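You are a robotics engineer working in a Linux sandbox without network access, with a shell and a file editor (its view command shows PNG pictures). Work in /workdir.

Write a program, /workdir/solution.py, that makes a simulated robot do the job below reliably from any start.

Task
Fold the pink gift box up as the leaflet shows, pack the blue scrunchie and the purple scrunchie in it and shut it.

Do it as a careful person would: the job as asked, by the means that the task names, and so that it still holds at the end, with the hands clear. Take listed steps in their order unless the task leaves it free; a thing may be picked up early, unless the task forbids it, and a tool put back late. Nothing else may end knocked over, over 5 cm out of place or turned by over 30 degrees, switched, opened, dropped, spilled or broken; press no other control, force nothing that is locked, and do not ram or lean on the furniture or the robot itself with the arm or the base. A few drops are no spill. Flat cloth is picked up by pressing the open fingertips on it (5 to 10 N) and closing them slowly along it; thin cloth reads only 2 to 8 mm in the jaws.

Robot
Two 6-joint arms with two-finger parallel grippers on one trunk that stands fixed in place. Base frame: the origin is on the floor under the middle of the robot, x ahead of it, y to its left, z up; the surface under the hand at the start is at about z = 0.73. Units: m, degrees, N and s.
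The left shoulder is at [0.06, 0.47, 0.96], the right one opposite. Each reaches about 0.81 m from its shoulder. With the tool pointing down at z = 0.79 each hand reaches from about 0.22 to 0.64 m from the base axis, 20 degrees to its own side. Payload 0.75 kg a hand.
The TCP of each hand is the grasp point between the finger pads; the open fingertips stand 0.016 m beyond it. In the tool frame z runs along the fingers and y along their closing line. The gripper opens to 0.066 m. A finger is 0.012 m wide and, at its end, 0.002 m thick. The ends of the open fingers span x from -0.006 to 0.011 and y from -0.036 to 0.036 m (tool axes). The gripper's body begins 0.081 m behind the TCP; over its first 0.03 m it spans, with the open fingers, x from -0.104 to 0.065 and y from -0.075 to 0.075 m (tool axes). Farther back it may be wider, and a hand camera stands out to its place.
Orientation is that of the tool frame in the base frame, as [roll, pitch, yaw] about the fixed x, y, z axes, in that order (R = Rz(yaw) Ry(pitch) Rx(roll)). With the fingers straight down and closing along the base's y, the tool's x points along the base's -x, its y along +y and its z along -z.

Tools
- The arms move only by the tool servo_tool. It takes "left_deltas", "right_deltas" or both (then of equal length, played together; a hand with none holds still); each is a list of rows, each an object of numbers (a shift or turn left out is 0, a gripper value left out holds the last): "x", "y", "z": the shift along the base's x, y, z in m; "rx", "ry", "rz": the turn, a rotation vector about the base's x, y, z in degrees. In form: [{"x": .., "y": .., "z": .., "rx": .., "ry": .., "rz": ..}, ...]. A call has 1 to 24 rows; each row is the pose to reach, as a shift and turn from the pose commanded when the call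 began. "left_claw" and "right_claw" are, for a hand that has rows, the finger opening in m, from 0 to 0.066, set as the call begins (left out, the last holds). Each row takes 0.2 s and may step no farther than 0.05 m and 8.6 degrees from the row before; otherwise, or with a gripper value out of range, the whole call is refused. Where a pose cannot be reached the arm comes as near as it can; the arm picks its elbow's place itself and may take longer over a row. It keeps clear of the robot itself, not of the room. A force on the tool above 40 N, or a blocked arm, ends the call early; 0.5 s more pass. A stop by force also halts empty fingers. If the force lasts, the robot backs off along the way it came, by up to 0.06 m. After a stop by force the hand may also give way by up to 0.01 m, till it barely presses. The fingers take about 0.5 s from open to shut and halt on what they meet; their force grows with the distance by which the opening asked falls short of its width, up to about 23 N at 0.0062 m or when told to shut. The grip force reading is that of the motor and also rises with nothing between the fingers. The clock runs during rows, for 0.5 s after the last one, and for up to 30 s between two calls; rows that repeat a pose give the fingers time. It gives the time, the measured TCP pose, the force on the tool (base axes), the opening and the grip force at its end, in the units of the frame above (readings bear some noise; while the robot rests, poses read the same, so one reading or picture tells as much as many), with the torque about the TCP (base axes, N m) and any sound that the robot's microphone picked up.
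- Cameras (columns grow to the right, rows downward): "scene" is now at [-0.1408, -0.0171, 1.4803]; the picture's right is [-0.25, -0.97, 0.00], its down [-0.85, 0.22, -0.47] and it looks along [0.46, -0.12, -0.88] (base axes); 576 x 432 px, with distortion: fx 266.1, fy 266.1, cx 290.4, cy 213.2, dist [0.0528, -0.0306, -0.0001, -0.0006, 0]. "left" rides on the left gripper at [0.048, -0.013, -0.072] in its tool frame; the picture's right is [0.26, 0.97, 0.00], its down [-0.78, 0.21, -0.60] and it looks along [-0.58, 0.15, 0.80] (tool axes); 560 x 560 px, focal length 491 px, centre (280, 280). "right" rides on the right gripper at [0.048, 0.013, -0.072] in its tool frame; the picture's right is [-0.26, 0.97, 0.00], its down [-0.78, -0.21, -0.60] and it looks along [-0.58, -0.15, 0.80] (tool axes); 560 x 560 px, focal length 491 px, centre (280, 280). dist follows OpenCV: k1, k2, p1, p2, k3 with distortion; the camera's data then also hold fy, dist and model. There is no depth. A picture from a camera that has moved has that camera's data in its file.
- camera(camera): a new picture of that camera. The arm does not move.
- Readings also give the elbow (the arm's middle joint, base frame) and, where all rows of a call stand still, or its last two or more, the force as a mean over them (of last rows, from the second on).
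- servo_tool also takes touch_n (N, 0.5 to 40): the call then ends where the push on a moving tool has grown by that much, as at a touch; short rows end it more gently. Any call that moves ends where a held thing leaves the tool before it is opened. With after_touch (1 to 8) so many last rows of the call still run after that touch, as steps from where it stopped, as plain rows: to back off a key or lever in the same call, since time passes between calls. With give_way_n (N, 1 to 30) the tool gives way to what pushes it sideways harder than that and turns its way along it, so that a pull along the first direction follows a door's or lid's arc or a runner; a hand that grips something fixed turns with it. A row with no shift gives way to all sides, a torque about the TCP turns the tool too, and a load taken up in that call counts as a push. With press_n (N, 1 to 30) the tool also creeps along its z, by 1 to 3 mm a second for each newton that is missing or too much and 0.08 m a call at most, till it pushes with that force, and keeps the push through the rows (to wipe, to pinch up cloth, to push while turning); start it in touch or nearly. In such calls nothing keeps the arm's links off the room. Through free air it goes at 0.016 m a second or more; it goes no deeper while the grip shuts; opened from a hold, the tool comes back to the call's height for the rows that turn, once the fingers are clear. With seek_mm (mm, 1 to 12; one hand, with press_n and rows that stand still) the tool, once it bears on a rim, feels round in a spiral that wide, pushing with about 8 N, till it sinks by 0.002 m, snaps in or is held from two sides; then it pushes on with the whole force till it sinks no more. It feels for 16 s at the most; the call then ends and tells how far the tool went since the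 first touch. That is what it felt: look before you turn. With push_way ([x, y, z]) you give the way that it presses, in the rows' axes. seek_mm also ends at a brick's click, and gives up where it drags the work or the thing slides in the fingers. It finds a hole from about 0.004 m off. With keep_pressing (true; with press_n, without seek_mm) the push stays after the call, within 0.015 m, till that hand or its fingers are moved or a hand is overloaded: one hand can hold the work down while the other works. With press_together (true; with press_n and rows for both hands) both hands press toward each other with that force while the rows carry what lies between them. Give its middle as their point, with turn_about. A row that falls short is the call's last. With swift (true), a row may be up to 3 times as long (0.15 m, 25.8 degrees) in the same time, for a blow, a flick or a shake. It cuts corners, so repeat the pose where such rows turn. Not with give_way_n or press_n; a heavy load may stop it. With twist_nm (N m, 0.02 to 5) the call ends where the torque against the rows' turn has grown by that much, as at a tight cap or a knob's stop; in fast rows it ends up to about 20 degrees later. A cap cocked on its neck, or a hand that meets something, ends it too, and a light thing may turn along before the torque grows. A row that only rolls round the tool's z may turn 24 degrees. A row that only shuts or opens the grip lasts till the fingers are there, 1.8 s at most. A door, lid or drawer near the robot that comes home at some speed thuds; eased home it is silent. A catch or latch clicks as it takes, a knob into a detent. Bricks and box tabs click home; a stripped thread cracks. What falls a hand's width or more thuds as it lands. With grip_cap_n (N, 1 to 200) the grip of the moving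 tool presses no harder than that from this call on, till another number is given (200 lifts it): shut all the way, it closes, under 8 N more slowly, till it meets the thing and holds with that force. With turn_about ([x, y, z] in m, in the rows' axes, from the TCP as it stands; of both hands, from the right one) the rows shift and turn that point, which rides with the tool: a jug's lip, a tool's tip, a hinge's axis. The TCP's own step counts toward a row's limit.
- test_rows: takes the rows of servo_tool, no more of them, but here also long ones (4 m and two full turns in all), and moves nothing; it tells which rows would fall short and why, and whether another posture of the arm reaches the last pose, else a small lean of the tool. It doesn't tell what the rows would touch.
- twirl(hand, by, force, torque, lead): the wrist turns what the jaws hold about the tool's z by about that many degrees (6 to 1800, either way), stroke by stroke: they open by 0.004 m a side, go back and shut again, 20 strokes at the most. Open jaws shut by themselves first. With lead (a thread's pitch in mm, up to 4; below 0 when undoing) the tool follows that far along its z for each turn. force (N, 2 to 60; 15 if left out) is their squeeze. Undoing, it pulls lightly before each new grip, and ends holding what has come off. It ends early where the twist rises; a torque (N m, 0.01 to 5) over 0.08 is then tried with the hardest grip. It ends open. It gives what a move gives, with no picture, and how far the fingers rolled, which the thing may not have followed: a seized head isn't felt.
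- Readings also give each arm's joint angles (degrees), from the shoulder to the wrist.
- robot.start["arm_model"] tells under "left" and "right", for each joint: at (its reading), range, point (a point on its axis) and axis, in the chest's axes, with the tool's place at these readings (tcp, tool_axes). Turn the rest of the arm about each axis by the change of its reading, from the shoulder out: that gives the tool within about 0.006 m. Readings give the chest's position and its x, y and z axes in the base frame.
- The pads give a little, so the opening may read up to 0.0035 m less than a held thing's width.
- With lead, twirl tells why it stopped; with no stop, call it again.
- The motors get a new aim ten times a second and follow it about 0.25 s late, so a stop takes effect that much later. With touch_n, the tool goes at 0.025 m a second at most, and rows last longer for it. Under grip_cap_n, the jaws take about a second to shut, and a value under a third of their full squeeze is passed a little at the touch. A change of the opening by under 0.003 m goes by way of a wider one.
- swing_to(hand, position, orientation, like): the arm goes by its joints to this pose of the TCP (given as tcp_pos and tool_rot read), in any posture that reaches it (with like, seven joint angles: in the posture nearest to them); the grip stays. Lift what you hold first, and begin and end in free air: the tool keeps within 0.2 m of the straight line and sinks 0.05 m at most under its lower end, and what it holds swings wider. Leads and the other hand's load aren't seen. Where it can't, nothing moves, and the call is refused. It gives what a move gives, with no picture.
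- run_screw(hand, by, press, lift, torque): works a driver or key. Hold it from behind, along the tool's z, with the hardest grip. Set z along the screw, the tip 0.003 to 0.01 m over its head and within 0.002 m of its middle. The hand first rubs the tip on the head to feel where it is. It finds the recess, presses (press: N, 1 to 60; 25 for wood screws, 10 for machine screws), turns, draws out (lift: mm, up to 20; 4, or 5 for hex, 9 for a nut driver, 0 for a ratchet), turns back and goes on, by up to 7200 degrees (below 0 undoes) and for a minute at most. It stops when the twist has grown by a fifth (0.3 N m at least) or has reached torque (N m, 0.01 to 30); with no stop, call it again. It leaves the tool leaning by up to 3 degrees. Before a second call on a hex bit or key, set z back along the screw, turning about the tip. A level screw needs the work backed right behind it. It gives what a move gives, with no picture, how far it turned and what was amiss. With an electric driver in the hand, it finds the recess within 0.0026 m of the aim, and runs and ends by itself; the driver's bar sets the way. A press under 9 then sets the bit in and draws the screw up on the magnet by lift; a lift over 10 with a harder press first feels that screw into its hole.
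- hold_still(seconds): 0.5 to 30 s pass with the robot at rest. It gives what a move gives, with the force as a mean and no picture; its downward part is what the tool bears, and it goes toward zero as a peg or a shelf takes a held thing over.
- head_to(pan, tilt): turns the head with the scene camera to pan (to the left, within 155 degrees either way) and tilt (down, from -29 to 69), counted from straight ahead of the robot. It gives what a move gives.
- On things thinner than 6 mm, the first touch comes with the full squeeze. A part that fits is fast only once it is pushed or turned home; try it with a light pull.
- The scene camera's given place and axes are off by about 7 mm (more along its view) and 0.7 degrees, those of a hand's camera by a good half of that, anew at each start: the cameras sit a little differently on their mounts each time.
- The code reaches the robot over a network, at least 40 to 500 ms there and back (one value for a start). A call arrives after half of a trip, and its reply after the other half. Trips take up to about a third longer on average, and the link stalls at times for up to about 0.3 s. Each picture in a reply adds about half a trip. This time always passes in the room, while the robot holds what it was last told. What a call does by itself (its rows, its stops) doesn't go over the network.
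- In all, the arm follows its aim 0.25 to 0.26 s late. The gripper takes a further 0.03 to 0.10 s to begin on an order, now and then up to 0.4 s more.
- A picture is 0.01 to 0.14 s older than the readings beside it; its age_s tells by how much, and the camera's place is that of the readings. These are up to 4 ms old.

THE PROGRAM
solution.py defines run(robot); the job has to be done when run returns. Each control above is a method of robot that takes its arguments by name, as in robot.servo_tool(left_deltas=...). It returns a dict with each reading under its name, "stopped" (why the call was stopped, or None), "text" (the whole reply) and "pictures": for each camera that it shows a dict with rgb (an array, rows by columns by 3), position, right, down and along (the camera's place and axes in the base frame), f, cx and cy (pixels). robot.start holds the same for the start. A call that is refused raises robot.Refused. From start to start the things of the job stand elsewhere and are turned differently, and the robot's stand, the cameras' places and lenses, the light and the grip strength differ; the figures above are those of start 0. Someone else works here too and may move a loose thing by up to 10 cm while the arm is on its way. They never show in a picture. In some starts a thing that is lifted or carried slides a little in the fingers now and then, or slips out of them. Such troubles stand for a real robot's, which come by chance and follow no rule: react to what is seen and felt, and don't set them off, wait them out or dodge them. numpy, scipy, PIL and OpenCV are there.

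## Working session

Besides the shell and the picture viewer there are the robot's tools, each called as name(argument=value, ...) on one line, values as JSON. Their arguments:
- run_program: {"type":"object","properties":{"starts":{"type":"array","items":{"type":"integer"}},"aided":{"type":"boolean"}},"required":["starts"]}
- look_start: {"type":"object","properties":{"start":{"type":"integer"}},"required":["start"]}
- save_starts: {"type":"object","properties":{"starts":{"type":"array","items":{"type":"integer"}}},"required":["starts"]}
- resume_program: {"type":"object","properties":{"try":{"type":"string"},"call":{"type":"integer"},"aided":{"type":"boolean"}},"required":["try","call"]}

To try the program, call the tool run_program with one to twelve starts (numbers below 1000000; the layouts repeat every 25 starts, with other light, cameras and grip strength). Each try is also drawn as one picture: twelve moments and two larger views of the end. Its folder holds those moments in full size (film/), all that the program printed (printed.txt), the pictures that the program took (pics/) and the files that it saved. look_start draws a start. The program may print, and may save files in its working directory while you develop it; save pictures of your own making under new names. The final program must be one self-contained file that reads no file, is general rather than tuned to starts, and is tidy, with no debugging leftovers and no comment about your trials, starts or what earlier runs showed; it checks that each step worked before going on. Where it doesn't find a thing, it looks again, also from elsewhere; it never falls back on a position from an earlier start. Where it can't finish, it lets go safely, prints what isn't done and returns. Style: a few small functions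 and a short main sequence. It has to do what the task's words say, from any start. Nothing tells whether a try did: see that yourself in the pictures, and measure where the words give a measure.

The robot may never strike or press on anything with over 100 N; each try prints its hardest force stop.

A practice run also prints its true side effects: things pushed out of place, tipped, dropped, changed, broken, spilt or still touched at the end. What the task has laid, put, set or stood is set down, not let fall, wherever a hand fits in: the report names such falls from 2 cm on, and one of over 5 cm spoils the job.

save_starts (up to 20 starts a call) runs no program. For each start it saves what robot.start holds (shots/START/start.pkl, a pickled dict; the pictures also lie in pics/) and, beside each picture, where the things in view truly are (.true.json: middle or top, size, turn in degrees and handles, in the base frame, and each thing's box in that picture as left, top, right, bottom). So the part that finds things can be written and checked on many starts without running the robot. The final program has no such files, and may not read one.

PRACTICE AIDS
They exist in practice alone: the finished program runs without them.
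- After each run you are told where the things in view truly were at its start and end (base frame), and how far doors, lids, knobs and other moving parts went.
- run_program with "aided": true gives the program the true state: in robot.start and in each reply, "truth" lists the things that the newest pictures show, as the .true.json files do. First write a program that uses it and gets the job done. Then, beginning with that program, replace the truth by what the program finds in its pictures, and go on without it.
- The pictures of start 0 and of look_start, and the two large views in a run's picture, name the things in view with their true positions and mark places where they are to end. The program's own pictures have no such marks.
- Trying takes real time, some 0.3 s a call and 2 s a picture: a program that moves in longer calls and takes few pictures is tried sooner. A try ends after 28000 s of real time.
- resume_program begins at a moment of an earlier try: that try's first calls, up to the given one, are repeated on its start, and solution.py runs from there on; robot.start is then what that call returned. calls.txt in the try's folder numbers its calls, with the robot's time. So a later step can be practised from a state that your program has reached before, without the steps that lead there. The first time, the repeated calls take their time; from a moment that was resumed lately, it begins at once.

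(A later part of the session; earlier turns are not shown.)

```bash
cd /workdir && cat mock.py body.py opt.py flat.py ba.py ba2.py tips.py rect0.py mont.py v.sh
```

```text
import sys, pickle, json, os, numpy as np, runpy
exec(open('kin.py').read()); exec(open('body.py').read())
CLEAR = True; SEEN = set()
class Mock:
    class Refused(Exception): pass
    def __init__(s, k=0):
        s.start = pickle.load(open('shots/%d/start.pkl' % k, 'rb')); s.truth = json.load(open('shots/%d/pics/000_scene.true.json' % k))
        if not isinstance(s.truth, list): s.truth = s.truth['things']
        s.start['truth'] = s.truth; s.P = {h: pose(s.start, h) for h in SH}; s.q = {h: joints(s.start, h) for h in SH}; s.w = {h: .066 for h in SH}; s.n = 0; s.capped = False
    def reply(s):
        s.n += 1; r = dict(stopped=None, text='', truth=s.truth, pictures={}, t=s.n)
        if s.n > 3000: raise SystemExit('too many calls')
        for h in SH:
            p, R = s.P[h]; p = p.copy(); p[2] += max(0, 0.732 - (p + R[:, 2] * .019)[2])
            q = ik(h, p, R, s.q[h])
            if q is None: print('MOCK out of reach', h, p); q = s.q[h]
            s.q[h] = q
            r.update({h + '_tcp_pos': p.tolist(), h + '_tool_rot': Rot.from_matrix(R).as_euler('xyz', degrees=True).tolist(), h + '_contact_force': [0, 0, 0], h + '_moment': [0, 0, 0], h + '_width': s.w[h] if s.w[h] or not s.capped else .055, h + '_grip_force': 0., h + '_joint angles': np.insert(np.degrees(q * MIR[h]), 2, 0).tolist()})
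        return r
    def servo_tool(s, **k):
        hs = [h for h in SH if h + '_deltas' in k]; P0 = dict(s.P); msg = {}; worst = (99, '')
        assert len({len(k[h + '_deltas']) for h in hs}) == 1 and 1 <= len(k[hs[0] + '_deltas']) <= 24
        if 'grip_cap_n' in k: s.capped = k['grip_cap_n'] < 100
        for h in hs:
            if h + '_claw' in k: assert 0 <= k[h + '_claw'] <= .066; s.w[h] = k[h + '_claw']
        for i in range(len(k[hs[0] + '_deltas'])):
            for h in hs:
                r = k[h + '_deltas'][i]; p0, R0 = P0[h]; pp, Rp = s.P[h]
                p = p0 + [r.get(c, 0) for c in 'xyz']; R = Rot.from_rotvec([r.get(c, 0) for c in ('rx', 'ry', 'rz')], degrees=True).as_matrix() @ R0
                if np.linalg.norm(p - pp) > .05 or Rot.from_matrix(R @ Rp.T).magnitude() > np.radians(8.6): raise s.Refused('row %d too long' % i)
                q = ik(h, p, R, s.q[h])
                if q is None: msg[h] = 'out of reach %s' % p
                else:
                    d = np.degrees(q)
                    if abs(d[4]) < 17 or d[4] > 122 or d[4] < -102 or abs(d[5]) > 170 or abs(d[3]) > 170 or d[1] > 67 or d[2] < 25: msg[h] = 'joints %s' % d.round()
                    s.q[h] = q
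                s.P[h] = p, R
            if CLEAR:
                qq = {}
                for h in SH:
                    p, R = s.P[h]; p = p.copy(); p[2] += max(0, 0.732 - (p + R[:, 2] * .019)[2]); q = ik(h, p, R, s.q[h]); qq[h] = s.q[h] if q is None else q
                worst = min(worst, clear(qq, s.w))
        if worst[0] < 20: msg['c'] = '%.0f mm %s' % worst
        key = (s.where().split('>go')[0], tuple(msg))
        if msg and key not in SEEN: SEEN.add(key); print('MOCK', key[0], msg)
        return s.reply()
    def where(s):
        import traceback
        return '>'.join('%s:%d' % (f.name, f.lineno) for f in traceback.extract_stack() if f.filename.endswith('solution.py') and f.name not in ('play', 'move'))
    def swing_to(s, hand, position, orientation, like=None):
        s.P[hand] = np.array(position), Rot.from_euler('xyz', orientation, degrees=True).as_matrix()
        q1 = np.radians(np.array(like)[[0, 1, 3, 4, 5, 6]]) * MIR[hand]; q0 = s.q[hand]; worst = (99, '')
        for t in np.linspace(0, 1, 8): s.q[hand] = q0 + (q1 - q0) * t; worst = min(worst, clear(s.q, s.w))
        if worst[0] < 20: print('MOCK swing', s.where(), worst)
        return s.reply()
    def hold_still(s, seconds): return s.reply()
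    def head_to(s, pan, tilt): return s.reply()
    def camera(s, camera): return dict(stopped=None, text='', truth=s.truth, pictures={camera: s.start['pictures'][camera]})
src = os.path.abspath('solution.py'); m = Mock(int(sys.argv[1]) if len(sys.argv) > 1 else 0); os.makedirs('tmp/mock', exist_ok=True); os.chdir('tmp/mock')
if os.path.exists('log.txt'): os.remove('log.txt')
ns = runpy.run_path(src); ns['run'].__globals__['rebox'] = lambda G, B: None; ns['run'](m); print('mock ok', m.n, 'calls')
from scipy.spatial import cKDTree
def _box(x0,x1,y0,y1,z0,z1,st=7):
    g=np.array(np.meshgrid(*[np.linspace(a,b,int(abs(b-a)/st)+2) for a,b in((x0,x1),(y0,y1),(z0,z1))],indexing='ij')); m=np.ones(g.shape[1:],bool); m[1:-1,1:-1,1:-1]=False
    return g[:,m].T
PARTS={'rail':_box(-22,22,-75,75,-95,-130),'cube':_box(30,65,-22,22,-85,-110),'block':_box(-104,-55,-23,23,-100,-146),'stalk':_box(-60,-20,-15,15,-125,-160),'motor':_box(-25,25,-30,30,-130,-230)}
def fingers(w):
    P=[]
    for z in np.arange(0,96,4.):
        x0=-2.5-min(z,75)*.13; x1=7.5+min(z,64)*.43; t=2+z*.2
        for s in(-1,1): P+=[(x,s*(w/2+y),-z) for x in np.linspace(x0,x1,5) for y in(0,t)]
    return np.array(P)
def cloud(h,q,w):
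    p,R,J,e,wr=fk(h,q,True); p=p+R[:,2]*.019
    C={k:p+v@R.T/1e3 for k,v in PARTS.items()}; C['finger']=p+fingers(w*1e3)@R.T/1e3
    d=(e-wr)/np.linalg.norm(e-wr); u=np.cross(d,[0,0,1]); u/=np.linalg.norm(u); v=np.cross(d,u)
    C['fore']=np.array([wr+d*t+.03*(u*np.cos(a)+v*np.sin(a)) for t in np.arange(-.02,.3,.012) for a in np.arange(0,6.28,.4)])
    return C
def clear(q,w):
    C={h:cloud(h,q[h],w[h]) for h in q}; out=[]
    names=list(C['left']); T=cKDTree(np.vstack(list(C['left'].values()))); lab=np.concatenate([[k]*len(v) for k,v in C['left'].items()])
    for k,v in C['right'].items():
        d,i=T.query(v,distance_upper_bound=.03); j=d.argmin()
        if np.isfinite(d[j]): out.append((d[j]*1e3,'R %s - L %s'%(k,lab[i[j]])))
    for h in C:
        for k,v in C[h].items():
            if k!='finger': out.append(((v[:,2].min()-.733)*1e3,h+' '+k+' table'))
            out.append((np.hypot(np.maximum(v[:,0]-.175,0),np.maximum(v[:,2]-.835,0)).min()*1e3,h+' '+k+' plate'))
    return min(out)
exec(open('kin.py').read()); exec(open('mot.py').read()); exec(open('dev.py').read()); exec(open('body.py').read())
import itertools
def Q(h,pose):
    p,R=pose; return ik(h,p-R[:,2]*TIP,R)
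def okq(h,q):
    if q is None: return False
    d=np.degrees(q); return 17<d[4]<120 and abs(d[5])<165 and abs(d[3])<165 and d[1]<64 and d[2]>40
def seg(a,b): return np.linspace(a,b,int(np.linalg.norm(np.subtract(a,b))/4)+2)
def tray(B):
    P=[seg((s*87,-64,49),(s*87,61,49)) for s in(-1,1)]+[seg((-88,y,52),(88,y,52)) for y in(-65,-56)]+[seg((s*87,61,49),(s*31,61,49)) for s in(-1,1)]
    return np.array([B.w(*p) for p in np.vstack(P)])
def search(B,h,work,k,cands,extra=None,top=6):
    T=cKDTree(np.vstack([np.vstack(list(cloud(h,Q(h,p),w).values())) for p,w in work])); O=tray(B) if extra is None else np.vstack([tray(B),extra]); TB=cKDTree(O); out=[]
    for c in cands:
        q=Q(k,at(B,c[:3],hand(B,*c[3:]),(2.5,0,0)))
        if not okq(k,q): continue
        C=cloud(k,q,0); A=np.vstack(list(C.values())); body=np.vstack([v for n,v in C.items() if n!='finger'])
        db=TB.query(A,distance_upper_bound=.04)[0].min()*1e3; dt=(body[:,2].min()-.733)*1e3
        if db<7 or dt<15: continue
        out.append((min(T.query(A,distance_upper_bound=.06)[0].min()*1e3,60),round(db),round(dt),c,np.degrees(q).round()))
    for o in sorted(out,key=lambda o:-o[0])[:top]: print('%.0f'%o[0],*o[1:])
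if __name__=='__main__':
    B=Box(0.378,-0.04,0)
    for lean in (3,9):
        H=Hinge(B,(82,199),(1,0),(0,-1),lean)
        work=[(H.pose(-17,3,0,62),.062),(H.pose(-17,5,15,52),.052),(H.pose(-17,5,30,50),.05),(H.pose(0,30,-4,-50),.05),(H.pose(-20,25,-10,-50),.05),(H.pose(-32,6,-10,-50),.05)]
        print(lean,[np.degrees(Q('left',p))[3:].round() for p,w in work])
        search(B,'left',work,'right',[(X,Y,3,lx,ly,caz) for X in(-65,-40,-15,5) for Y in(122,135) for lx in(0,15,30) for ly in(20,30,40) for caz in(150,180,210)])
import pickle,json,numpy as np,cv2
from kin import *
from rect0 import proj
from scipy.optimize import least_squares
from scipy.ndimage import map_coordinates as mc
np.set_printoptions(precision=2,suppress=True,linewidth=200)
HALF=[(0,271),(67,271),(75,231),(82,231),(82,224),(123,207),(123,172),(120,160),(113,145),(103,130),(93,122),(82,118),(82,113),(90,116),(123,116),(135,100),(136,61),(136,-61),(135,-102),(126,-119),(88.5,-119),(83,-120),(83,-167),(68,-167),(68,-170),(32,-170),(32,-167),(0,-167)]
def samples(half,step=4):
    P=[];N=[];I=[]
    for sg in (1,-1):
        for k,(a,b) in enumerate(zip(half[:-1],half[1:])):
            a,b=np.array(a,float),np.array(b,float);L=np.linalg.norm(b-a)
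            if L<9: continue
            n=np.array([-(b-a)[1],(b-a)[0]])/L
            for t in np.linspace(2.5/L,1-2.5/L,max(2,int(L/step))):
                P.append((a+(b-a)*t)*[sg,1]);N.append(n*[sg,1]);I.append((k,t))
    return np.array(P)/1e3,np.array(N),np.array(I)
def maps(rgb):
    f=cv2.GaussianBlur(rgb.astype(np.float32),(0,0),0.8); r,g,b=f[...,0],f[...,1],f[...,2]
    return (r-g)/(r+g+b+10)*3, f.mean(-1), (b-g)/(r+g+b+10)*3
def moved(c,x):
    R=Rot.from_rotvec(x[3:]).as_matrix(); d=dict(c); d['position']=c['position']+x[:3]
    for k in('right','down','along'): d[k]=R@c[k]
    return d
def fit(c,box,half=HALF):
    P,N,I=samples(half); pk,br,bl=maps(c['rgb']); x=np.zeros(6); Rb=Rz(box[2]); o=np.array([box[0],box[1],0.73])
    P3=np.c_[P,np.full(len(P),0.003)]@Rb.T+o; N3=np.c_[N,N[:,0]*0]@Rb.T
    away=((c['position']-P3)*N3).sum(1)>0; P3[away,2]-=0.003
    for rng in (70,50,30,18,10,6,4,4):
        cc=moved(c,x); uv=proj(cc,P3); t=proj(cc,P3+np.cross([0,0,1],N3)*1e-3)-uv; n=np.c_[-t[:,1],t[:,0]]; n/=np.linalg.norm(n,axis=1)[:,None]; n*=np.sign(((proj(cc,P3+N3*1e-3)-uv)*n).sum(1))[:,None]
        s=np.arange(-rng-4,rng+5); g=uv[:,None]+n[:,None]*s[:,None]
        S=lambda m: mc(m,[g[...,1],g[...,0]],order=1,cval=np.nan)
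        p,b=S(pk),S(br)
        sc=np.where((b[:,8:]>60)&(b[:,:-8]>60)&(p[:,:-8]>.2)&(p[:,8:]<.13),p[:,3:-5]-p[:,5:-3],0); sc=np.nan_to_num(sc)*(1-.5*np.abs(s[4:-4])/rng)
        k=sc.argmax(1); ok=(sc.max(1)>.02)&((P3-cc['position'])@cc['along']>.03)
        ii=np.arange(len(k))[:,None]; kk=np.clip(k[:,None]+np.arange(-2,3),0,sc.shape[1]-1); w=np.maximum(sc[ii,kk],0)**2; off=(w*s[4:-4][kk]).sum(1)/(w.sum(1)+1e-9)
        tg=uv+n*off[:,None]
        if ok.sum()<20: return None
        f=lambda x: np.r_[((proj(moved(c,x),P3[ok])-tg[ok])*n[ok]).sum(1)/max(rng/8,.7),x[:3]/.012,x[3:]/.07]
        r=least_squares(f,x,loss='cauchy',x_scale=.01); x=r.x
    e=r.fun[:-6]*.7; cov=np.linalg.inv(r.jac.T@r.jac)
    return x,e,ok,I,np.sqrt(np.diag(cov))
if __name__=='__main__':
    log=pickle.load(open('runs/004_start0/log.pkl','rb')); box=(0.405,-0.042,np.radians(16.1))
    gy,gx=np.mgrid[-0.15:0.15:0.00033,-0.18:0.28:0.00033]; G=np.stack([gy,gx,gx*0+0.003],-1)@Rz(box[2]).T+[box[0],box[1],.73]; ims=[];out=[]
    for h in('left','right'):
      for r,cmd,pics in log:
        if not pics: continue
        c=pics[h]; res=fit(c,box)
        if res is None: continue
        x,e,ok,I,sd=res; p,R=pose(r,h); dR=Rot.from_rotvec(x[3:]).as_matrix(); dp=c['position']+x[:3]+dR@(p-c['position'])-p
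        print(h,ok.sum(),np.median(np.abs(e)).round(2),'tcp',dp*1e3,'rot(tool)',np.degrees(R.T@x[3:]),'sd',sd[:3]*1e3,np.degrees(sd[3:]),np.degrees(joints(r,h)).round(0))
        if ok.sum()>60 and np.median(np.abs(e))<1.5:
            uv=proj(moved(c,x),G).astype(np.float32); im=cv2.remap(c['rgb'].astype(np.float32),uv[...,0],uv[...,1],cv2.INTER_LINEAR,borderValue=(np.nan,)*3)
            fm=cv2.dilate(cv2.morphologyEx((c['rgb'].mean(-1)<55).astype(np.uint8),cv2.MORPH_OPEN,np.ones((15,15))),np.ones((15,15)))
            bad=(cv2.remap(fm,uv[...,0],uv[...,1],0)>0)|(np.linalg.norm(G-c['position'],axis=-1)>.3)|((G-c['position'])@c['along']<.03); im[bad]=np.nan; ims.append(im.astype(np.float16))
    s=np.zeros(ims[0].shape);n=s*0
    for im in ims: s+=np.nan_to_num(im); n+=~np.isnan(im)
    im=np.ascontiguousarray((s/(n+1e-9))[...,::-1]*1.3).clip(0,255).astype(np.uint8)
    for sg in(1,-1): 
        for a,b in HALF: cv2.circle(im,(int((b+180)/.33),int((a*sg+150)/.33)),2,(255,0,0),-1)
    cv2.imwrite('tmp/a.png',im)
from flat import *
import flat
# outline chains (half), each with card on the right-hand side when walking
CH=[[(0,271.2),(67,271.2),(75,231.5)],[(75,231.2),(83,231.2),(83,224)],[(83,224),(123,207),(123,162),(113,145),(103,130),(93,122),(83,119)],
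    [(90,117),(123,117),(135,99),(135,61)],[(136,61),(136,-61)],[(135,-61),(135,-102),(126,-119),(90,-119)],[(85,-119),(83,-167),(68,-167)],[(65,-170),(32,-170)],[(29,-167),(0,-167)]]
SLOT=[29,66,-58.5,-52]
def samp(CH,cnt=None):
    P=[];N=[];C=[];k=0
    for ch in CH:
        for a,b in zip(ch[:-1],ch[1:]):
            a,b=np.array(a,float),np.array(b,float);L=np.linalg.norm(b-a)
            n=np.array([-(b-a)[1],(b-a)[0]])/L
            t=np.linspace(2/L,1-2/L,max(2,int(L/4))) if cnt is None else cnt[k]; k+=1; C.append(t)
            for sg in(1,-1): P.append((a+(b-a)*t[:,None])*[sg,1]);N.append(np.tile(n*[sg,1],(len(t),1)))
    return np.vstack(P)/1e3,np.vstack(N),C
def grav(h,q):
    p,R,J,e,w=fk(h,q,True); tau=np.zeros(6)
    ax=J[3:].T; pts=[SH[h],SH[h],e,w,w,w]
    for m,c,n in((0.8,(SH[h]+e)/2+(e-SH[h])*.15,2),(0.75,(e+w)/2,3),(0.9,w+(p-w)*.4,5)):
        for j in range(n): tau[j]+=np.cross(c-pts[j],[0,0,-9.81*m])@ax[j]
    return tau
def observe(c,x,box,P,N):
    pk,br,bl=maps(c['rgb']); Rb=Rz(box[2]); o=np.array([box[0],box[1],0.73])
    P3=np.c_[P,np.full(len(P),0.003)]@Rb.T+o; N3=np.c_[N,N[:,0]*0]@Rb.T
    away=((c['position']-P3)*N3).sum(1)>0; P3[away,2]-=0.003; rng=9
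    cc=moved(c,x); uv=proj(cc,P3); t=proj(cc,P3+np.cross([0,0,1],N3)*1e-3)-uv; n=np.c_[-t[:,1],t[:,0]]; n/=np.linalg.norm(n,axis=1)[:,None]; n*=np.sign(((proj(cc,P3+N3*1e-3)-uv)*n).sum(1))[:,None]
    s=np.arange(-rng-4,rng+5); g=uv[:,None]+n[:,None]*s[:,None]
    S=lambda m: mc(m,[g[...,1],g[...,0]],order=1,cval=np.nan)
    p,b=S(pk),S(br)
    sc=np.where((b[:,8:]>60)&(b[:,:-8]>60)&(p[:,:-8]>.2)&(p[:,8:]<.13),p[:,3:-5]-p[:,5:-3],0); sc=np.nan_to_num(sc)
    k=sc.argmax(1); ok=(sc.max(1)>.03)&((P3-cc['position'])@cc['along']>.03)
    ii=np.arange(len(k))[:,None]; kk=np.clip(k[:,None]+np.arange(-2,3),0,sc.shape[1]-1); w=np.maximum(sc[ii,kk],0)**2; off=(w*s[4:-4][kk]).sum(1)/(w.sum(1)+1e-9)
    return ok,(uv+n*off[:,None])[ok],n[ok],P3[ok,2]
if __name__=='__main__':
    log=pickle.load(open('runs/004_start0/log.pkl','rb')); box=(0.405,-0.042,np.radians(16.1)); P,N,cnt=samp(CH); obs=[]
    for h in('left','right'):
      for i,(r,cmd,pics) in enumerate(log):
        if not pics: continue
        c=pics[h]; res=fit(c,box)
        if res is None or res[2].sum()<50: continue
        obs.append((h,joints(r,h),pose(r,h),{k:v for k,v in c.items() if k!='rgb'},observe(c,res[0],box,P,N),r[h+'_contact_force'],i))
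    pickle.dump(obs,open('tmp/obs0.pkl','wb'))
from ba import *
obs=pickle.load(open('tmp/obs0.pkl','rb')); box=(0.405,-0.042,np.radians(16.1)); P0,N,cnt=samp(CH)
V0=np.array([v for ch in CH for v in ch],float); G=[grav(o[0],o[1]) for o in obs]
def chains(V):
    o=[];k=0
    for ch in CH: o.append(V[k:k+len(ch)]);k+=len(ch)
    return o
def cam(o,g,a):
    h,q,(p,R),c=o[:4]; p0,R0=fk(h,q); p1,R1=fk(h,q+a[:6]+a[6:12]*g+a[18:24]*np.tanh(g/.02)); dR=R1@R0.T@R@Rot.from_rotvec(a[15:18]).as_matrix()@R.T
    d=dict(c); d['position']=p+p1-p0+R1@R0.T@(c['position']-p+R@a[12:15])
    for k in('right','down','along'): d[k]=dR@c[k]
    return d
SIG=np.r_[[.04]*6,[.01,.01,.01,.1,.1,.1],[.004]*3,[.008]*3,[1e-5]*6]
def f(x,V=None,det=False):
    P=samp(chains(V0+x[48:].reshape(-1,2)),cnt)[0]@Rz(box[2])[:2,:2].T+box[:2]; out=[]
    for o,g in zip(obs,G):
        ok,tg,n,z=o[4]; a=x[:24] if o[0]=='left' else x[24:48]
        out.append(((proj(cam(o,g,a),np.c_[P[ok],z])-tg)*n).sum(1))
    if det: return out
    return np.r_[np.concatenate(out)/3,x[:24]/SIG,x[24:48]/SIG,x[48:]/1.5]
if __name__=='__main__':
    r=least_squares(f,np.zeros(48+V0.size),loss='soft_l1',x_scale=np.r_[SIG,SIG,np.ones(V0.size)]); x=r.x
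    for a in(x[:24],x[24:48]): print('off',np.degrees(a[:6]),'flex deg/Nm',np.degrees(a[6:12]),'cam',a[12:15]*1e3,np.degrees(a[15:18]))
    print(np.array([np.sqrt(np.mean(e**2)) for e in f(x,det=True)]))
    print([c.round(1).tolist() for c in chains(V0+x[48:].reshape(-1,2))]); print(np.percentile(G,[5,50,95],axis=0))
    np.save('tmp/x0.npy',x)
from flat import *
def corners(c,h):
    im=c['rgb'] if h=='right' else c['rgb'][:,::-1]
    g=cv2.GaussianBlur(im.astype(np.float32).max(-1),(0,0),.8); out=[]
    m=(g<max(50,np.percentile(g,15)*1.0+28)).astype(np.uint8); m=cv2.morphologyEx(m,cv2.MORPH_OPEN,np.ones((3,3)))
    n,lab=cv2.connectedComponents(m)
    for seed,dirs in (((545,200),((-1,-1),(-1,.25))),((60,400),((.3,-1),(1,-.25)))):
        v,u=np.nonzero(lab==lab[seed[1],seed[0]])
        if lab[seed[1],seed[0]]==0: return None
        for d in dirs:
            k=np.argmax(u*d[0]+v*d[1]); out.append((u[k] if h=='right' else 559-u[k],v[k]))
    return np.array(out,float)
def rays(c,p,R,uv):
    D=np.c_[(uv-280)/c['f'],np.ones(len(uv))]@np.array([c['right'],c['down'],c['along']]); return R.T@(c['position']-p),D@R
if __name__=='__main__':
  for h in SH:
    U=[]
    for i in range(25):
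        s=pickle.load(open(f'shots/{i}/start.pkl','rb')); c=s['pictures'][h]; uv=corners(c,h)
        if uv is not None: U.append(uv)
    U=np.array(U); med=np.median(U,0); ok=(np.abs(U-med).max((1,2))<60); U=U[ok]; print(h,len(U),U.mean(0).ravel(),U.std(0).ravel())
    o,D=rays(c,*pose(s,h),U.mean(0)); sg=1 if h=='right' else -1
    for k in(0,1):
        f=lambda x:np.r_[np.cross(x*[1,sg,1]-o,D[k]),np.cross(x*[1,-sg,1]-o,D[k+2])]
        r=least_squares(f,[0,.033,.016]); print('  ',r.x*1e3,r.fun*1e3)
    print(o*1e3)
  out=pickle.load(open('runs/008_start0/out.pkl','rb'))
  for h,c,r in out[5:9]: print(h,r[h+'_width'],corners(c,h).ravel())
import pickle,json,numpy as np,cv2
from kin import *
def proj(c,P):
    X=(P-c['position'])@np.array([c['right'],c['down'],c['along']]).T
    x,y=X[...,0]/X[...,2],X[...,1]/X[...,2]
    if 'dist' in c:
        k1,k2,p1,p2,k3=c['dist'];r2=x*x+y*y;g=1+k1*r2+k2*r2*r2
        x,y=x*g+2*p1*x*y+p2*(r2+2*x*x),y*g+p1*(r2+2*y*y)+2*p2*x*y
    return np.stack([c['f']*x+c['cx'],c['f']*y+c['cy']],-1)
def truth(i):
    T={}
    for c in ['scene','left','right']:
        for t in json.load(open(f'shots/{i}/pics/000_{c}.true.json'))['things']: T[t['name']]=t
    return T
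if __name__=='__main__':
  gy,gx=np.mgrid[-0.16:0.16:0.0005,-0.2:0.3:0.0005]
  acc=None;ims=[]
  for i in (5,2,9,11,15,20,21,22,23,24):
    s=pickle.load(open(f'shots/{i}/start.pkl','rb'));b=truth(i)['pink gift box'];c=s['pictures']['scene']
    P=np.stack([gy,gx,gx*0+0.001],-1)@Rz(np.radians(b['yaw'])).T+b['centre']
    uv=proj(c,P).astype(np.float32); im=cv2.remap(c['rgb'],uv[...,0],uv[...,1],cv2.INTER_CUBIC).astype(np.float32)
    p=np.clip((im[...,0]-im[...,1])/(im.sum(-1)+30)*8,0,1)*np.clip((im[...,2]-im[...,1]*.8)/10,0,1)
    if acc is None: acc=p;W=np.eye(2,3,dtype=np.float32)
    else:
        sh,_=cv2.phaseCorrelate(acc,p); W=np.array([[1,0,sh[0]],[0,1,sh[1]]],np.float32)
        try: _,W=cv2.findTransformECC(acc,p,np.eye(2,3,dtype=np.float32),cv2.MOTION_AFFINE,(3,300,1e-6),None,15)
        except Exception: continue
    ims.append(cv2.warpAffine(im,W,im.shape[1::-1],flags=cv2.INTER_LINEAR+cv2.WARP_INVERSE_MAP)); print(i,W.round(3).ravel())
  cv2.imwrite('tmp/a.png',np.median(ims,0)[...,::-1])
  im=np.ascontiguousarray(np.median(ims,0)[...,::-1]).astype(np.uint8)
  for k in range(0,1000,40): cv2.line(im,(k,0),(k,640),(0,0,0),1) if 0 else None; cv2.putText(im,str(int((k-400)/2)),(k-10,12),0,.35,(255,0,0)); im[::4,k]=(255,0,0)
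  for k in range(0,640,40): cv2.putText(im,str(int((k-320)/2)),(0,k+4),0,.35,(255,0,0)); im[k,::4]=(255,0,0)
  cv2.imwrite('tmp/a.png',im)
import sys, numpy as np
from PIL import Image, ImageDraw
def mont(files, out, cols=3, rot=False, scale=1.0):
    ims=[Image.open(f).convert('RGB') for f in files]
    if rot: ims=[i.rotate(180) if 'scene' not in f and 'film' not in f else i for i,f in zip(ims,files)]
    ims=[i.resize((int(i.width*scale),int(i.height*scale)),Image.LANCZOS) for i in ims]
    w=max(i.width for i in ims); h=max(i.height for i in ims)
    rows=(len(ims)+cols-1)//cols
    M=Image.new('RGB',(w*min(cols,len(ims)),h*rows))
    for k,(i,f) in enumerate(zip(ims,files)):
        ImageDraw.Draw(i).text((4,4),f.split('/')[-1],fill=(255,255,0))
        M.paste(i,(k%cols*w,k//cols*h))
    M.save(out)
if __name__=='__main__':
    a=sys.argv[1:]
    rot='-r' in a; a=[x for x in a if x!='-r']
    mont(a[3:],a[0],int(a[1]),rot,float(a[2]))
D=$(ls -d runs/* | tail -1); sed -e "s/ Lbe=[0-9]*//; s/ Rbe=[0-9]*//" $D/log.txt; rm -f tmp/a.png; python3 mont.py tmp/a.png ${1:-4} ${2:-0.7} -r $(ls $D/pics/*.png | grep -v /000_)
```

View /workdir/start0/pics/000_scene.png

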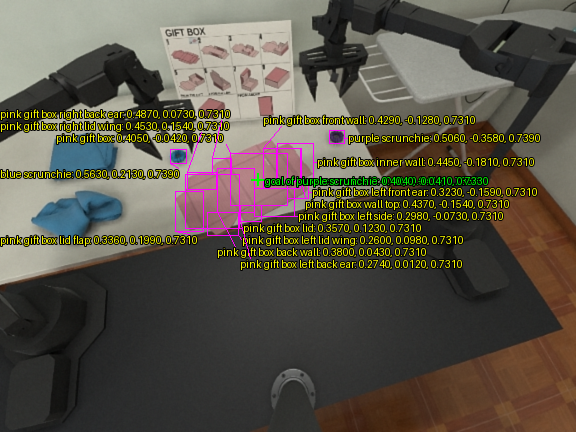

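```bash
cd /workdir && ls runs | tr '\n' ' '; ls runs/047_start0 runs/047_start0/pics | head -60; ls shots/3 shots/3/pics; python3 -c "
import json;d=json.load(open('shots/3/pics/000_scene.true.json'));print(json.dumps(d)[:3500])"
```

```text
003_start0 004_start0 005_start0 005_start12 005_start5 006_start0 007_start0 008_start0 009_start0 010_start0 011_start0 012_start0 013_start0 014_start0 015_start0 016_start0 017_start0 018_start0 019_start0 020_start0 021_start0 022_start0 023_start0 024_start0 025_start0 026_start0 027_start0 028_start0 029_start0 030_start0 031_start0 032_start0 033_start0 034_start0 035_start0 036_start0 037_start0 038_start0 039_start0 040_start0 041_start0 042_start0 043_start0 044_start0 045_start0 046_start0 047_start0 runs/047_start0:
calls.txt
film
film.png
log.txt
pics
printed.txt
solution.py

runs/047_start0/pics:
216_scene.json
216_scene.png
327_scene.json
327_scene.png
342_scene.json
342_scene.png
352_right.json
352_right.png
353_scene.json
353_scene.png
357_right.json
357_right.png
363_right.json
363_right.png
373_right.json
373_right.png
374_scene.json
374_scene.png
shots/3:
pics
start.pkl

shots/3/pics:
000_left.json
000_left.png
000_left.true.json
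000_right.json
000_right.png
000_right.true.json
000_scene.json
000_scene.png
000_scene.true.json
{"time_s": 0.0, "things": [{"name": "pink gift box", "centre": [0.387, -0.13, 0.731], "size": [0.173, 0.128, 0.003], "yaw": 11.0, "tilt": 0, "foot_top_z": [0.73, 0.733], "box": [233, 160, 289, 209]}, {"name": "blue scrunchie", "centre": [0.395, 0.205, 0.739], "size": [0.057, 0.057, 0.019], "yaw": 66.0, "tilt": 0, "foot_top_z": [0.73, 0.749], "box": [154, 204, 172, 219]}, {"name": "pink gift box inside", "top": [0.387, -0.128, 0.733], "size": [0.146, 0.091], "yaw": 11.0}, {"name": "purple scrunchie", "centre": [0.396, -0.389, 0.739], "size": [0.057, 0.057, 0.019], "yaw": -81.0, "tilt": 0, "foot_top_z": [0.73, 0.749], "box": [317, 152, 332, 165]}, {"name": "pink gift box lid", "centre": [0.354, 0.039, 0.731], "moves": "turns", "axis": [0.98, 0.19, 0.0], "pivot": [0.365, -0.019, 0.731], "now": -0.0, "shut_open": [90.0, 0.0], "box": [190, 181, 244, 233]}, {"name": "pink gift box back wall", "centre": [0.37, -0.043, 0.731], "moves": "turns", "axis": [0.98, 0.19, 0.0], "pivot": [0.375, -0.067, 0.731], "now": -0.0, "shut_open": [90.0, 0.0], "box": [221, 175, 257, 217]}, {"name": "pink gift box lid flap", "centre": [0.339, 0.116, 0.731], "handles": [[0.336, 0.129, 0.731]], "moves": "turns", "axis": [0.98, 0.19, 0.0], "pivot": [0.343, 0.097, 0.731], "now": 0.0, "shut_open": [90.0, 0.0], "box": [181, 198, 210, 236]}, {"name": "pink gift box right lid wing", "centre": [0.452, 0.061, 0.731], "handles": [[0.464, 0.075, 0.731]], "moves": "turns", "axis": [0.19, -0.98, 0.0], "pivot": [0.434, 0.055, 0.731], "now": 0.0, "shut_open": [90.0, 0.0], "box": [192, 180, 219, 196]}, {"name": "pink gift box left lid wing", "centre": [0.255, 0.023, 0.731], "handles": [[0.238, 0.031, 0.731]], "moves":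 "turns", "axis": [-0.19, 0.98, 0.0], "pivot": [0.273, 0.023, 0.731], "now": 0.0, "shut_open": [90.0, 0.0], "box": [213, 217, 243, 239]}, {"name": "pink gift box right back ear", "centre": [0.479, -0.022, 0.731], "handles": [[0.471, -0.003, 0.731]], "moves": "turns", "axis": [0.98, 0.19, 0.0], "pivot": [0.485, -0.049, 0.731], "now": 0.0, "shut_open": [90.0, 0.0], "box": [216, 165, 233, 181]}, {"name": "pink gift box left back ear", "centre": [0.261, -0.065, 0.731], "handles": [[0.267, -0.042, 0.731]], "moves": "turns", "axis": [0.98, 0.19, 0.0], "pivot": [0.266, -0.092, 0.731], "now": 0.0, "shut_open": [90.0, 0.0], "box": [244, 209, 265, 225]}, {"name": "pink gift box inner wall", "centre": [0.414, -0.272, 0.731], "handles": [[0.418, -0.287, 0.731]], "moves": "turns", "axis": [-0.98, -0.19, 0.0], "pivot": [0.41, -0.248, 0.731], "now": -0.0, "shut_open": [90.0, 0.0], "box": [276, 149, 311, 184]}, {"name": "pink gift box wall top", "centre": [0.409, -0.245, 0.731], "moves": "turns", "axis": [-0.98, -0.19, 0.0], "pivot": [0.409, -0.241, 0.731], "now": -0.0, "shut_open": [90.0, 0.0], "box": [275, 154, 301, 184]}, {"name": "pink gift box front wall", "centre": [0.404, -0.217, 0.731], "moves": "turns", "axis": [-0.98, -0.19, 0.0], "pivot": [0.399, -0.193, 0.731], "now": -0.0, "shut_open": [90.0, 0.0], "box": [264, 154, 301, 192]}, {"name": "pink gift box right side", "centre": [0.496, -0.109, 0.731], "moves": "turns", "axis": [0.19, -0.98, 0.0], "pivot": [0.472, -0.114, 0.731], "now": -0.0, "shut_open": [90.0, 0.0], "box": [228, 151, 263, 174]}, {"name": "pink gift box left side", "centre": [0.278, -0.151, 0.731], "moves": "turns", "axis": [-0.19, 0.98, 0.0], "pivot": [0.302, -0.147, 0.731], "now": -0.0, "shut_open": [90.0, 0.0], "box": [258, 191, 296, 219]}]}
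```

```bash
cd /workdir && ls runs/045_start0/pics/*.png runs/047_start0/pics/*.png | tr '\n' ' '; python3 mont.py tmp/a.png 4 0.7 runs/047_start0/pics/{216_scene,327_scene,342_scene,374_scene,352_right,357_right,363_right,373_right}.png; cat runs/047_start0/pics/352_right.json; python3 -c "
import pickle;s=pickle.load(open('shots/3/start.pkl','rb'));print({k:(v if k not in('pictures','text','arm_model') else '...') for k,v in s.items()}); print({k:(v if k!='rgb' else v.shape) for k,v in s['pictures']['scene'].items()})"
```

```text
runs/045_start0/pics/000_left.png runs/045_start0/pics/000_right.png runs/045_start0/pics/000_scene.png runs/045_start0/pics/038_scene.png runs/045_start0/pics/045_scene.png runs/045_start0/pics/082_scene.png runs/045_start0/pics/094_scene.png runs/045_start0/pics/105_scene.png runs/045_start0/pics/117_scene.png runs/045_start0/pics/127_scene.png runs/045_start0/pics/169_scene.png runs/045_start0/pics/181_right.png runs/045_start0/pics/187_right.png runs/045_start0/pics/192_right.png runs/045_start0/pics/199_left.png runs/045_start0/pics/205_left.png runs/045_start0/pics/209_right.png runs/045_start0/pics/210_left.png runs/045_start0/pics/211_scene.png runs/045_start0/pics/327_scene.png runs/045_start0/pics/342_scene.png runs/045_start0/pics/352_right.png runs/045_start0/pics/353_scene.png runs/045_start0/pics/357_right.png runs/045_start0/pics/363_right.png runs/045_start0/pics/372_right.png runs/045_start0/pics/374_scene.png runs/047_start0/pics/216_scene.png runs/047_start0/pics/327_scene.png runs/047_start0/pics/342_scene.png runs/047_start0/pics/352_right.png runs/047_start0/pics/353_scene.png runs/047_start0/pics/357_right.png runs/047_start0/pics/363_right.png runs/047_start0/pics/373_right.png runs/047_start0/pics/374_scene.png {"position":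 [0.3272, -0.1475, 0.8584], "right": [0.26, 0.7023, 0.6627], "down": [0.7796, -0.5577, 0.2851], "along": [0.5699, 0.4425, -0.6925], "f": 491.2, "cx": 280.0, "cy": 280.0, "age_s": 0.049}{'stopped': None, 'text': '...', 't': 0.0, 'left_tcp_pos': [0.353, 0.0209, 0.9871], 'left_tool_rot': [179.3, -0.6, 179.9], 'left_contact_force': [0.5, -1.5, 0.3], 'left_moment': [0.04, 0.03, -0.03], 'left_width': 0.0661, 'left_grip_force': 0.1, 'left_joint angles': [56.8, 41.1, 0.0, 41.3, 0.1, 98.6, 56.7], 'left_elbow': [0.192, 0.2669, 1.1471], 'right_tcp_pos': [0.3859, -0.2698, 1.0411], 'right_tool_rot': [-179.8, -0.5, -179.9], 'right_contact_force': [0.1, 0.4, 0.4], 'right_moment': [-0.03, 0.05, 0.0], 'right_width': 0.0661, 'right_grip_force': 0.1, 'right_joint angles': [31.6, 4.8, 0.0, 87.7, 0.1, 88.1, 31.5], 'right_elbow': [0.132, -0.426, 1.2541], 'chest position': [0.0002, -0.0, 0.96], 'chest axes': [[1.0, 0.0, 0.0], [0.0, 1.0, 0.0], [0.0, 0.0, 1.0]], 'head pan, tilt': [-22.3, 61.8], 'pictures': '...', 'arm_model': '...'}
{'position': array([-0.1436, -0.026 ,  1.4804]), 'right': array([-0.3796, -0.9251,  0.    ]), 'down': array([-0.815 ,  0.3344, -0.4732]), 'along': array([ 0.4378, -0.1796, -0.881 ]), 'f': 252.7, 'cx': 290.4, 'cy': 213.2, 'fy': 252.7, 'dist': array([ 0.0528, -0.0306, -0.0001, -0.0006,  0.    ]), 'model': 'radial', 'age_s': 0.026, 'rgb': (432, 576, 3)}
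```

View /workdir/tmp/a.png

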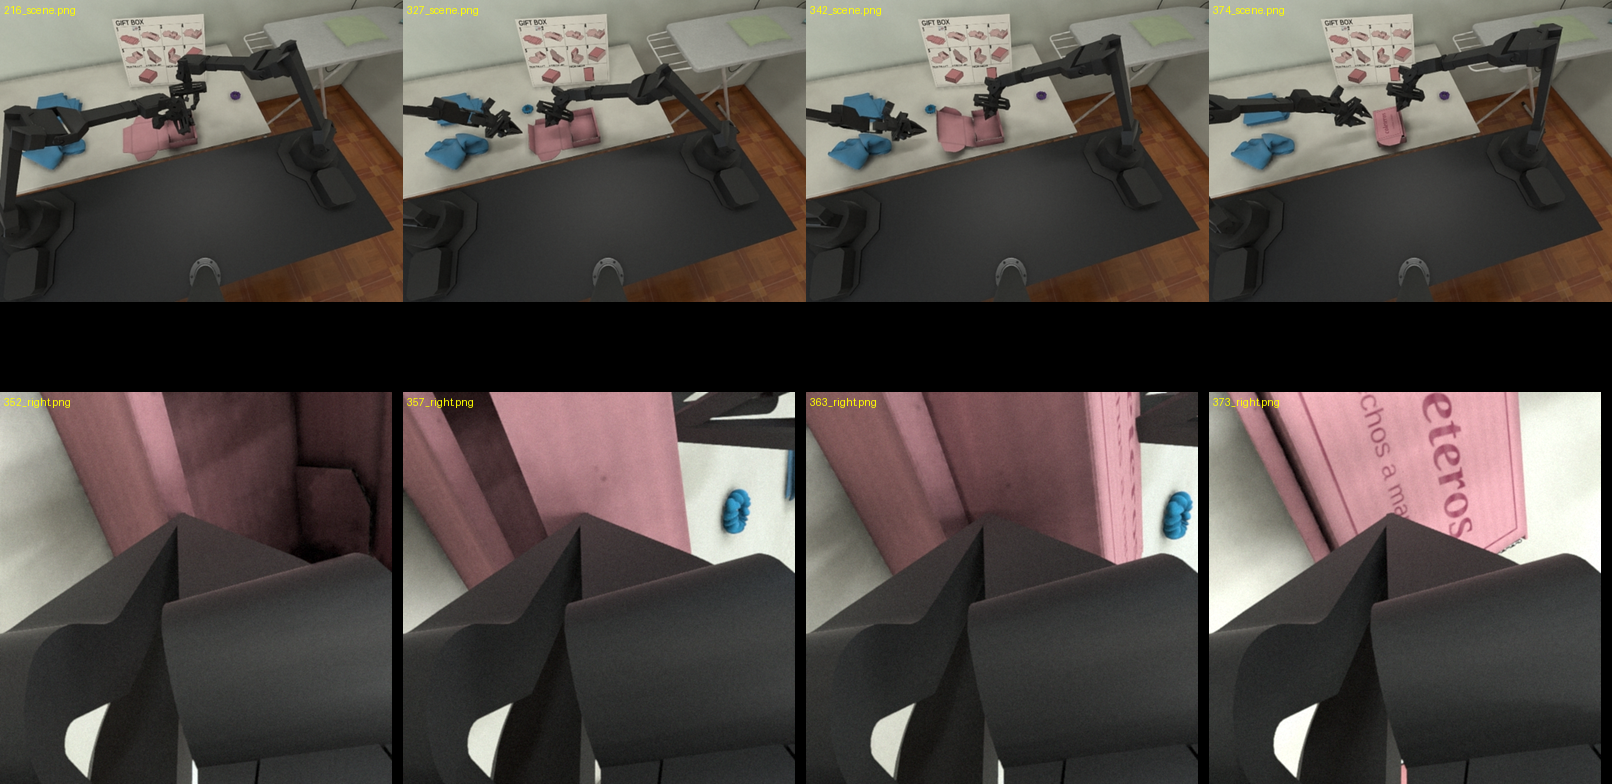

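```bash
cd /workdir && python3 mont.py tmp/a.png 5 0.56 $(for i in 0 1 2 3 4 5 6 7 8 9 10 11 12 13 14 15 16 17 18 19 20 21 22 23 24; do echo shots/$i/pics/000_scene.png; done); ls runs/004_start0/pics/*.png | wc -l; python3 mont.py tmp/b.png 5 0.5 $(ls runs/004_start0/pics/*.png | grep -v scene | awk 'NR%5==0' | head -10)
```

```text
51
```

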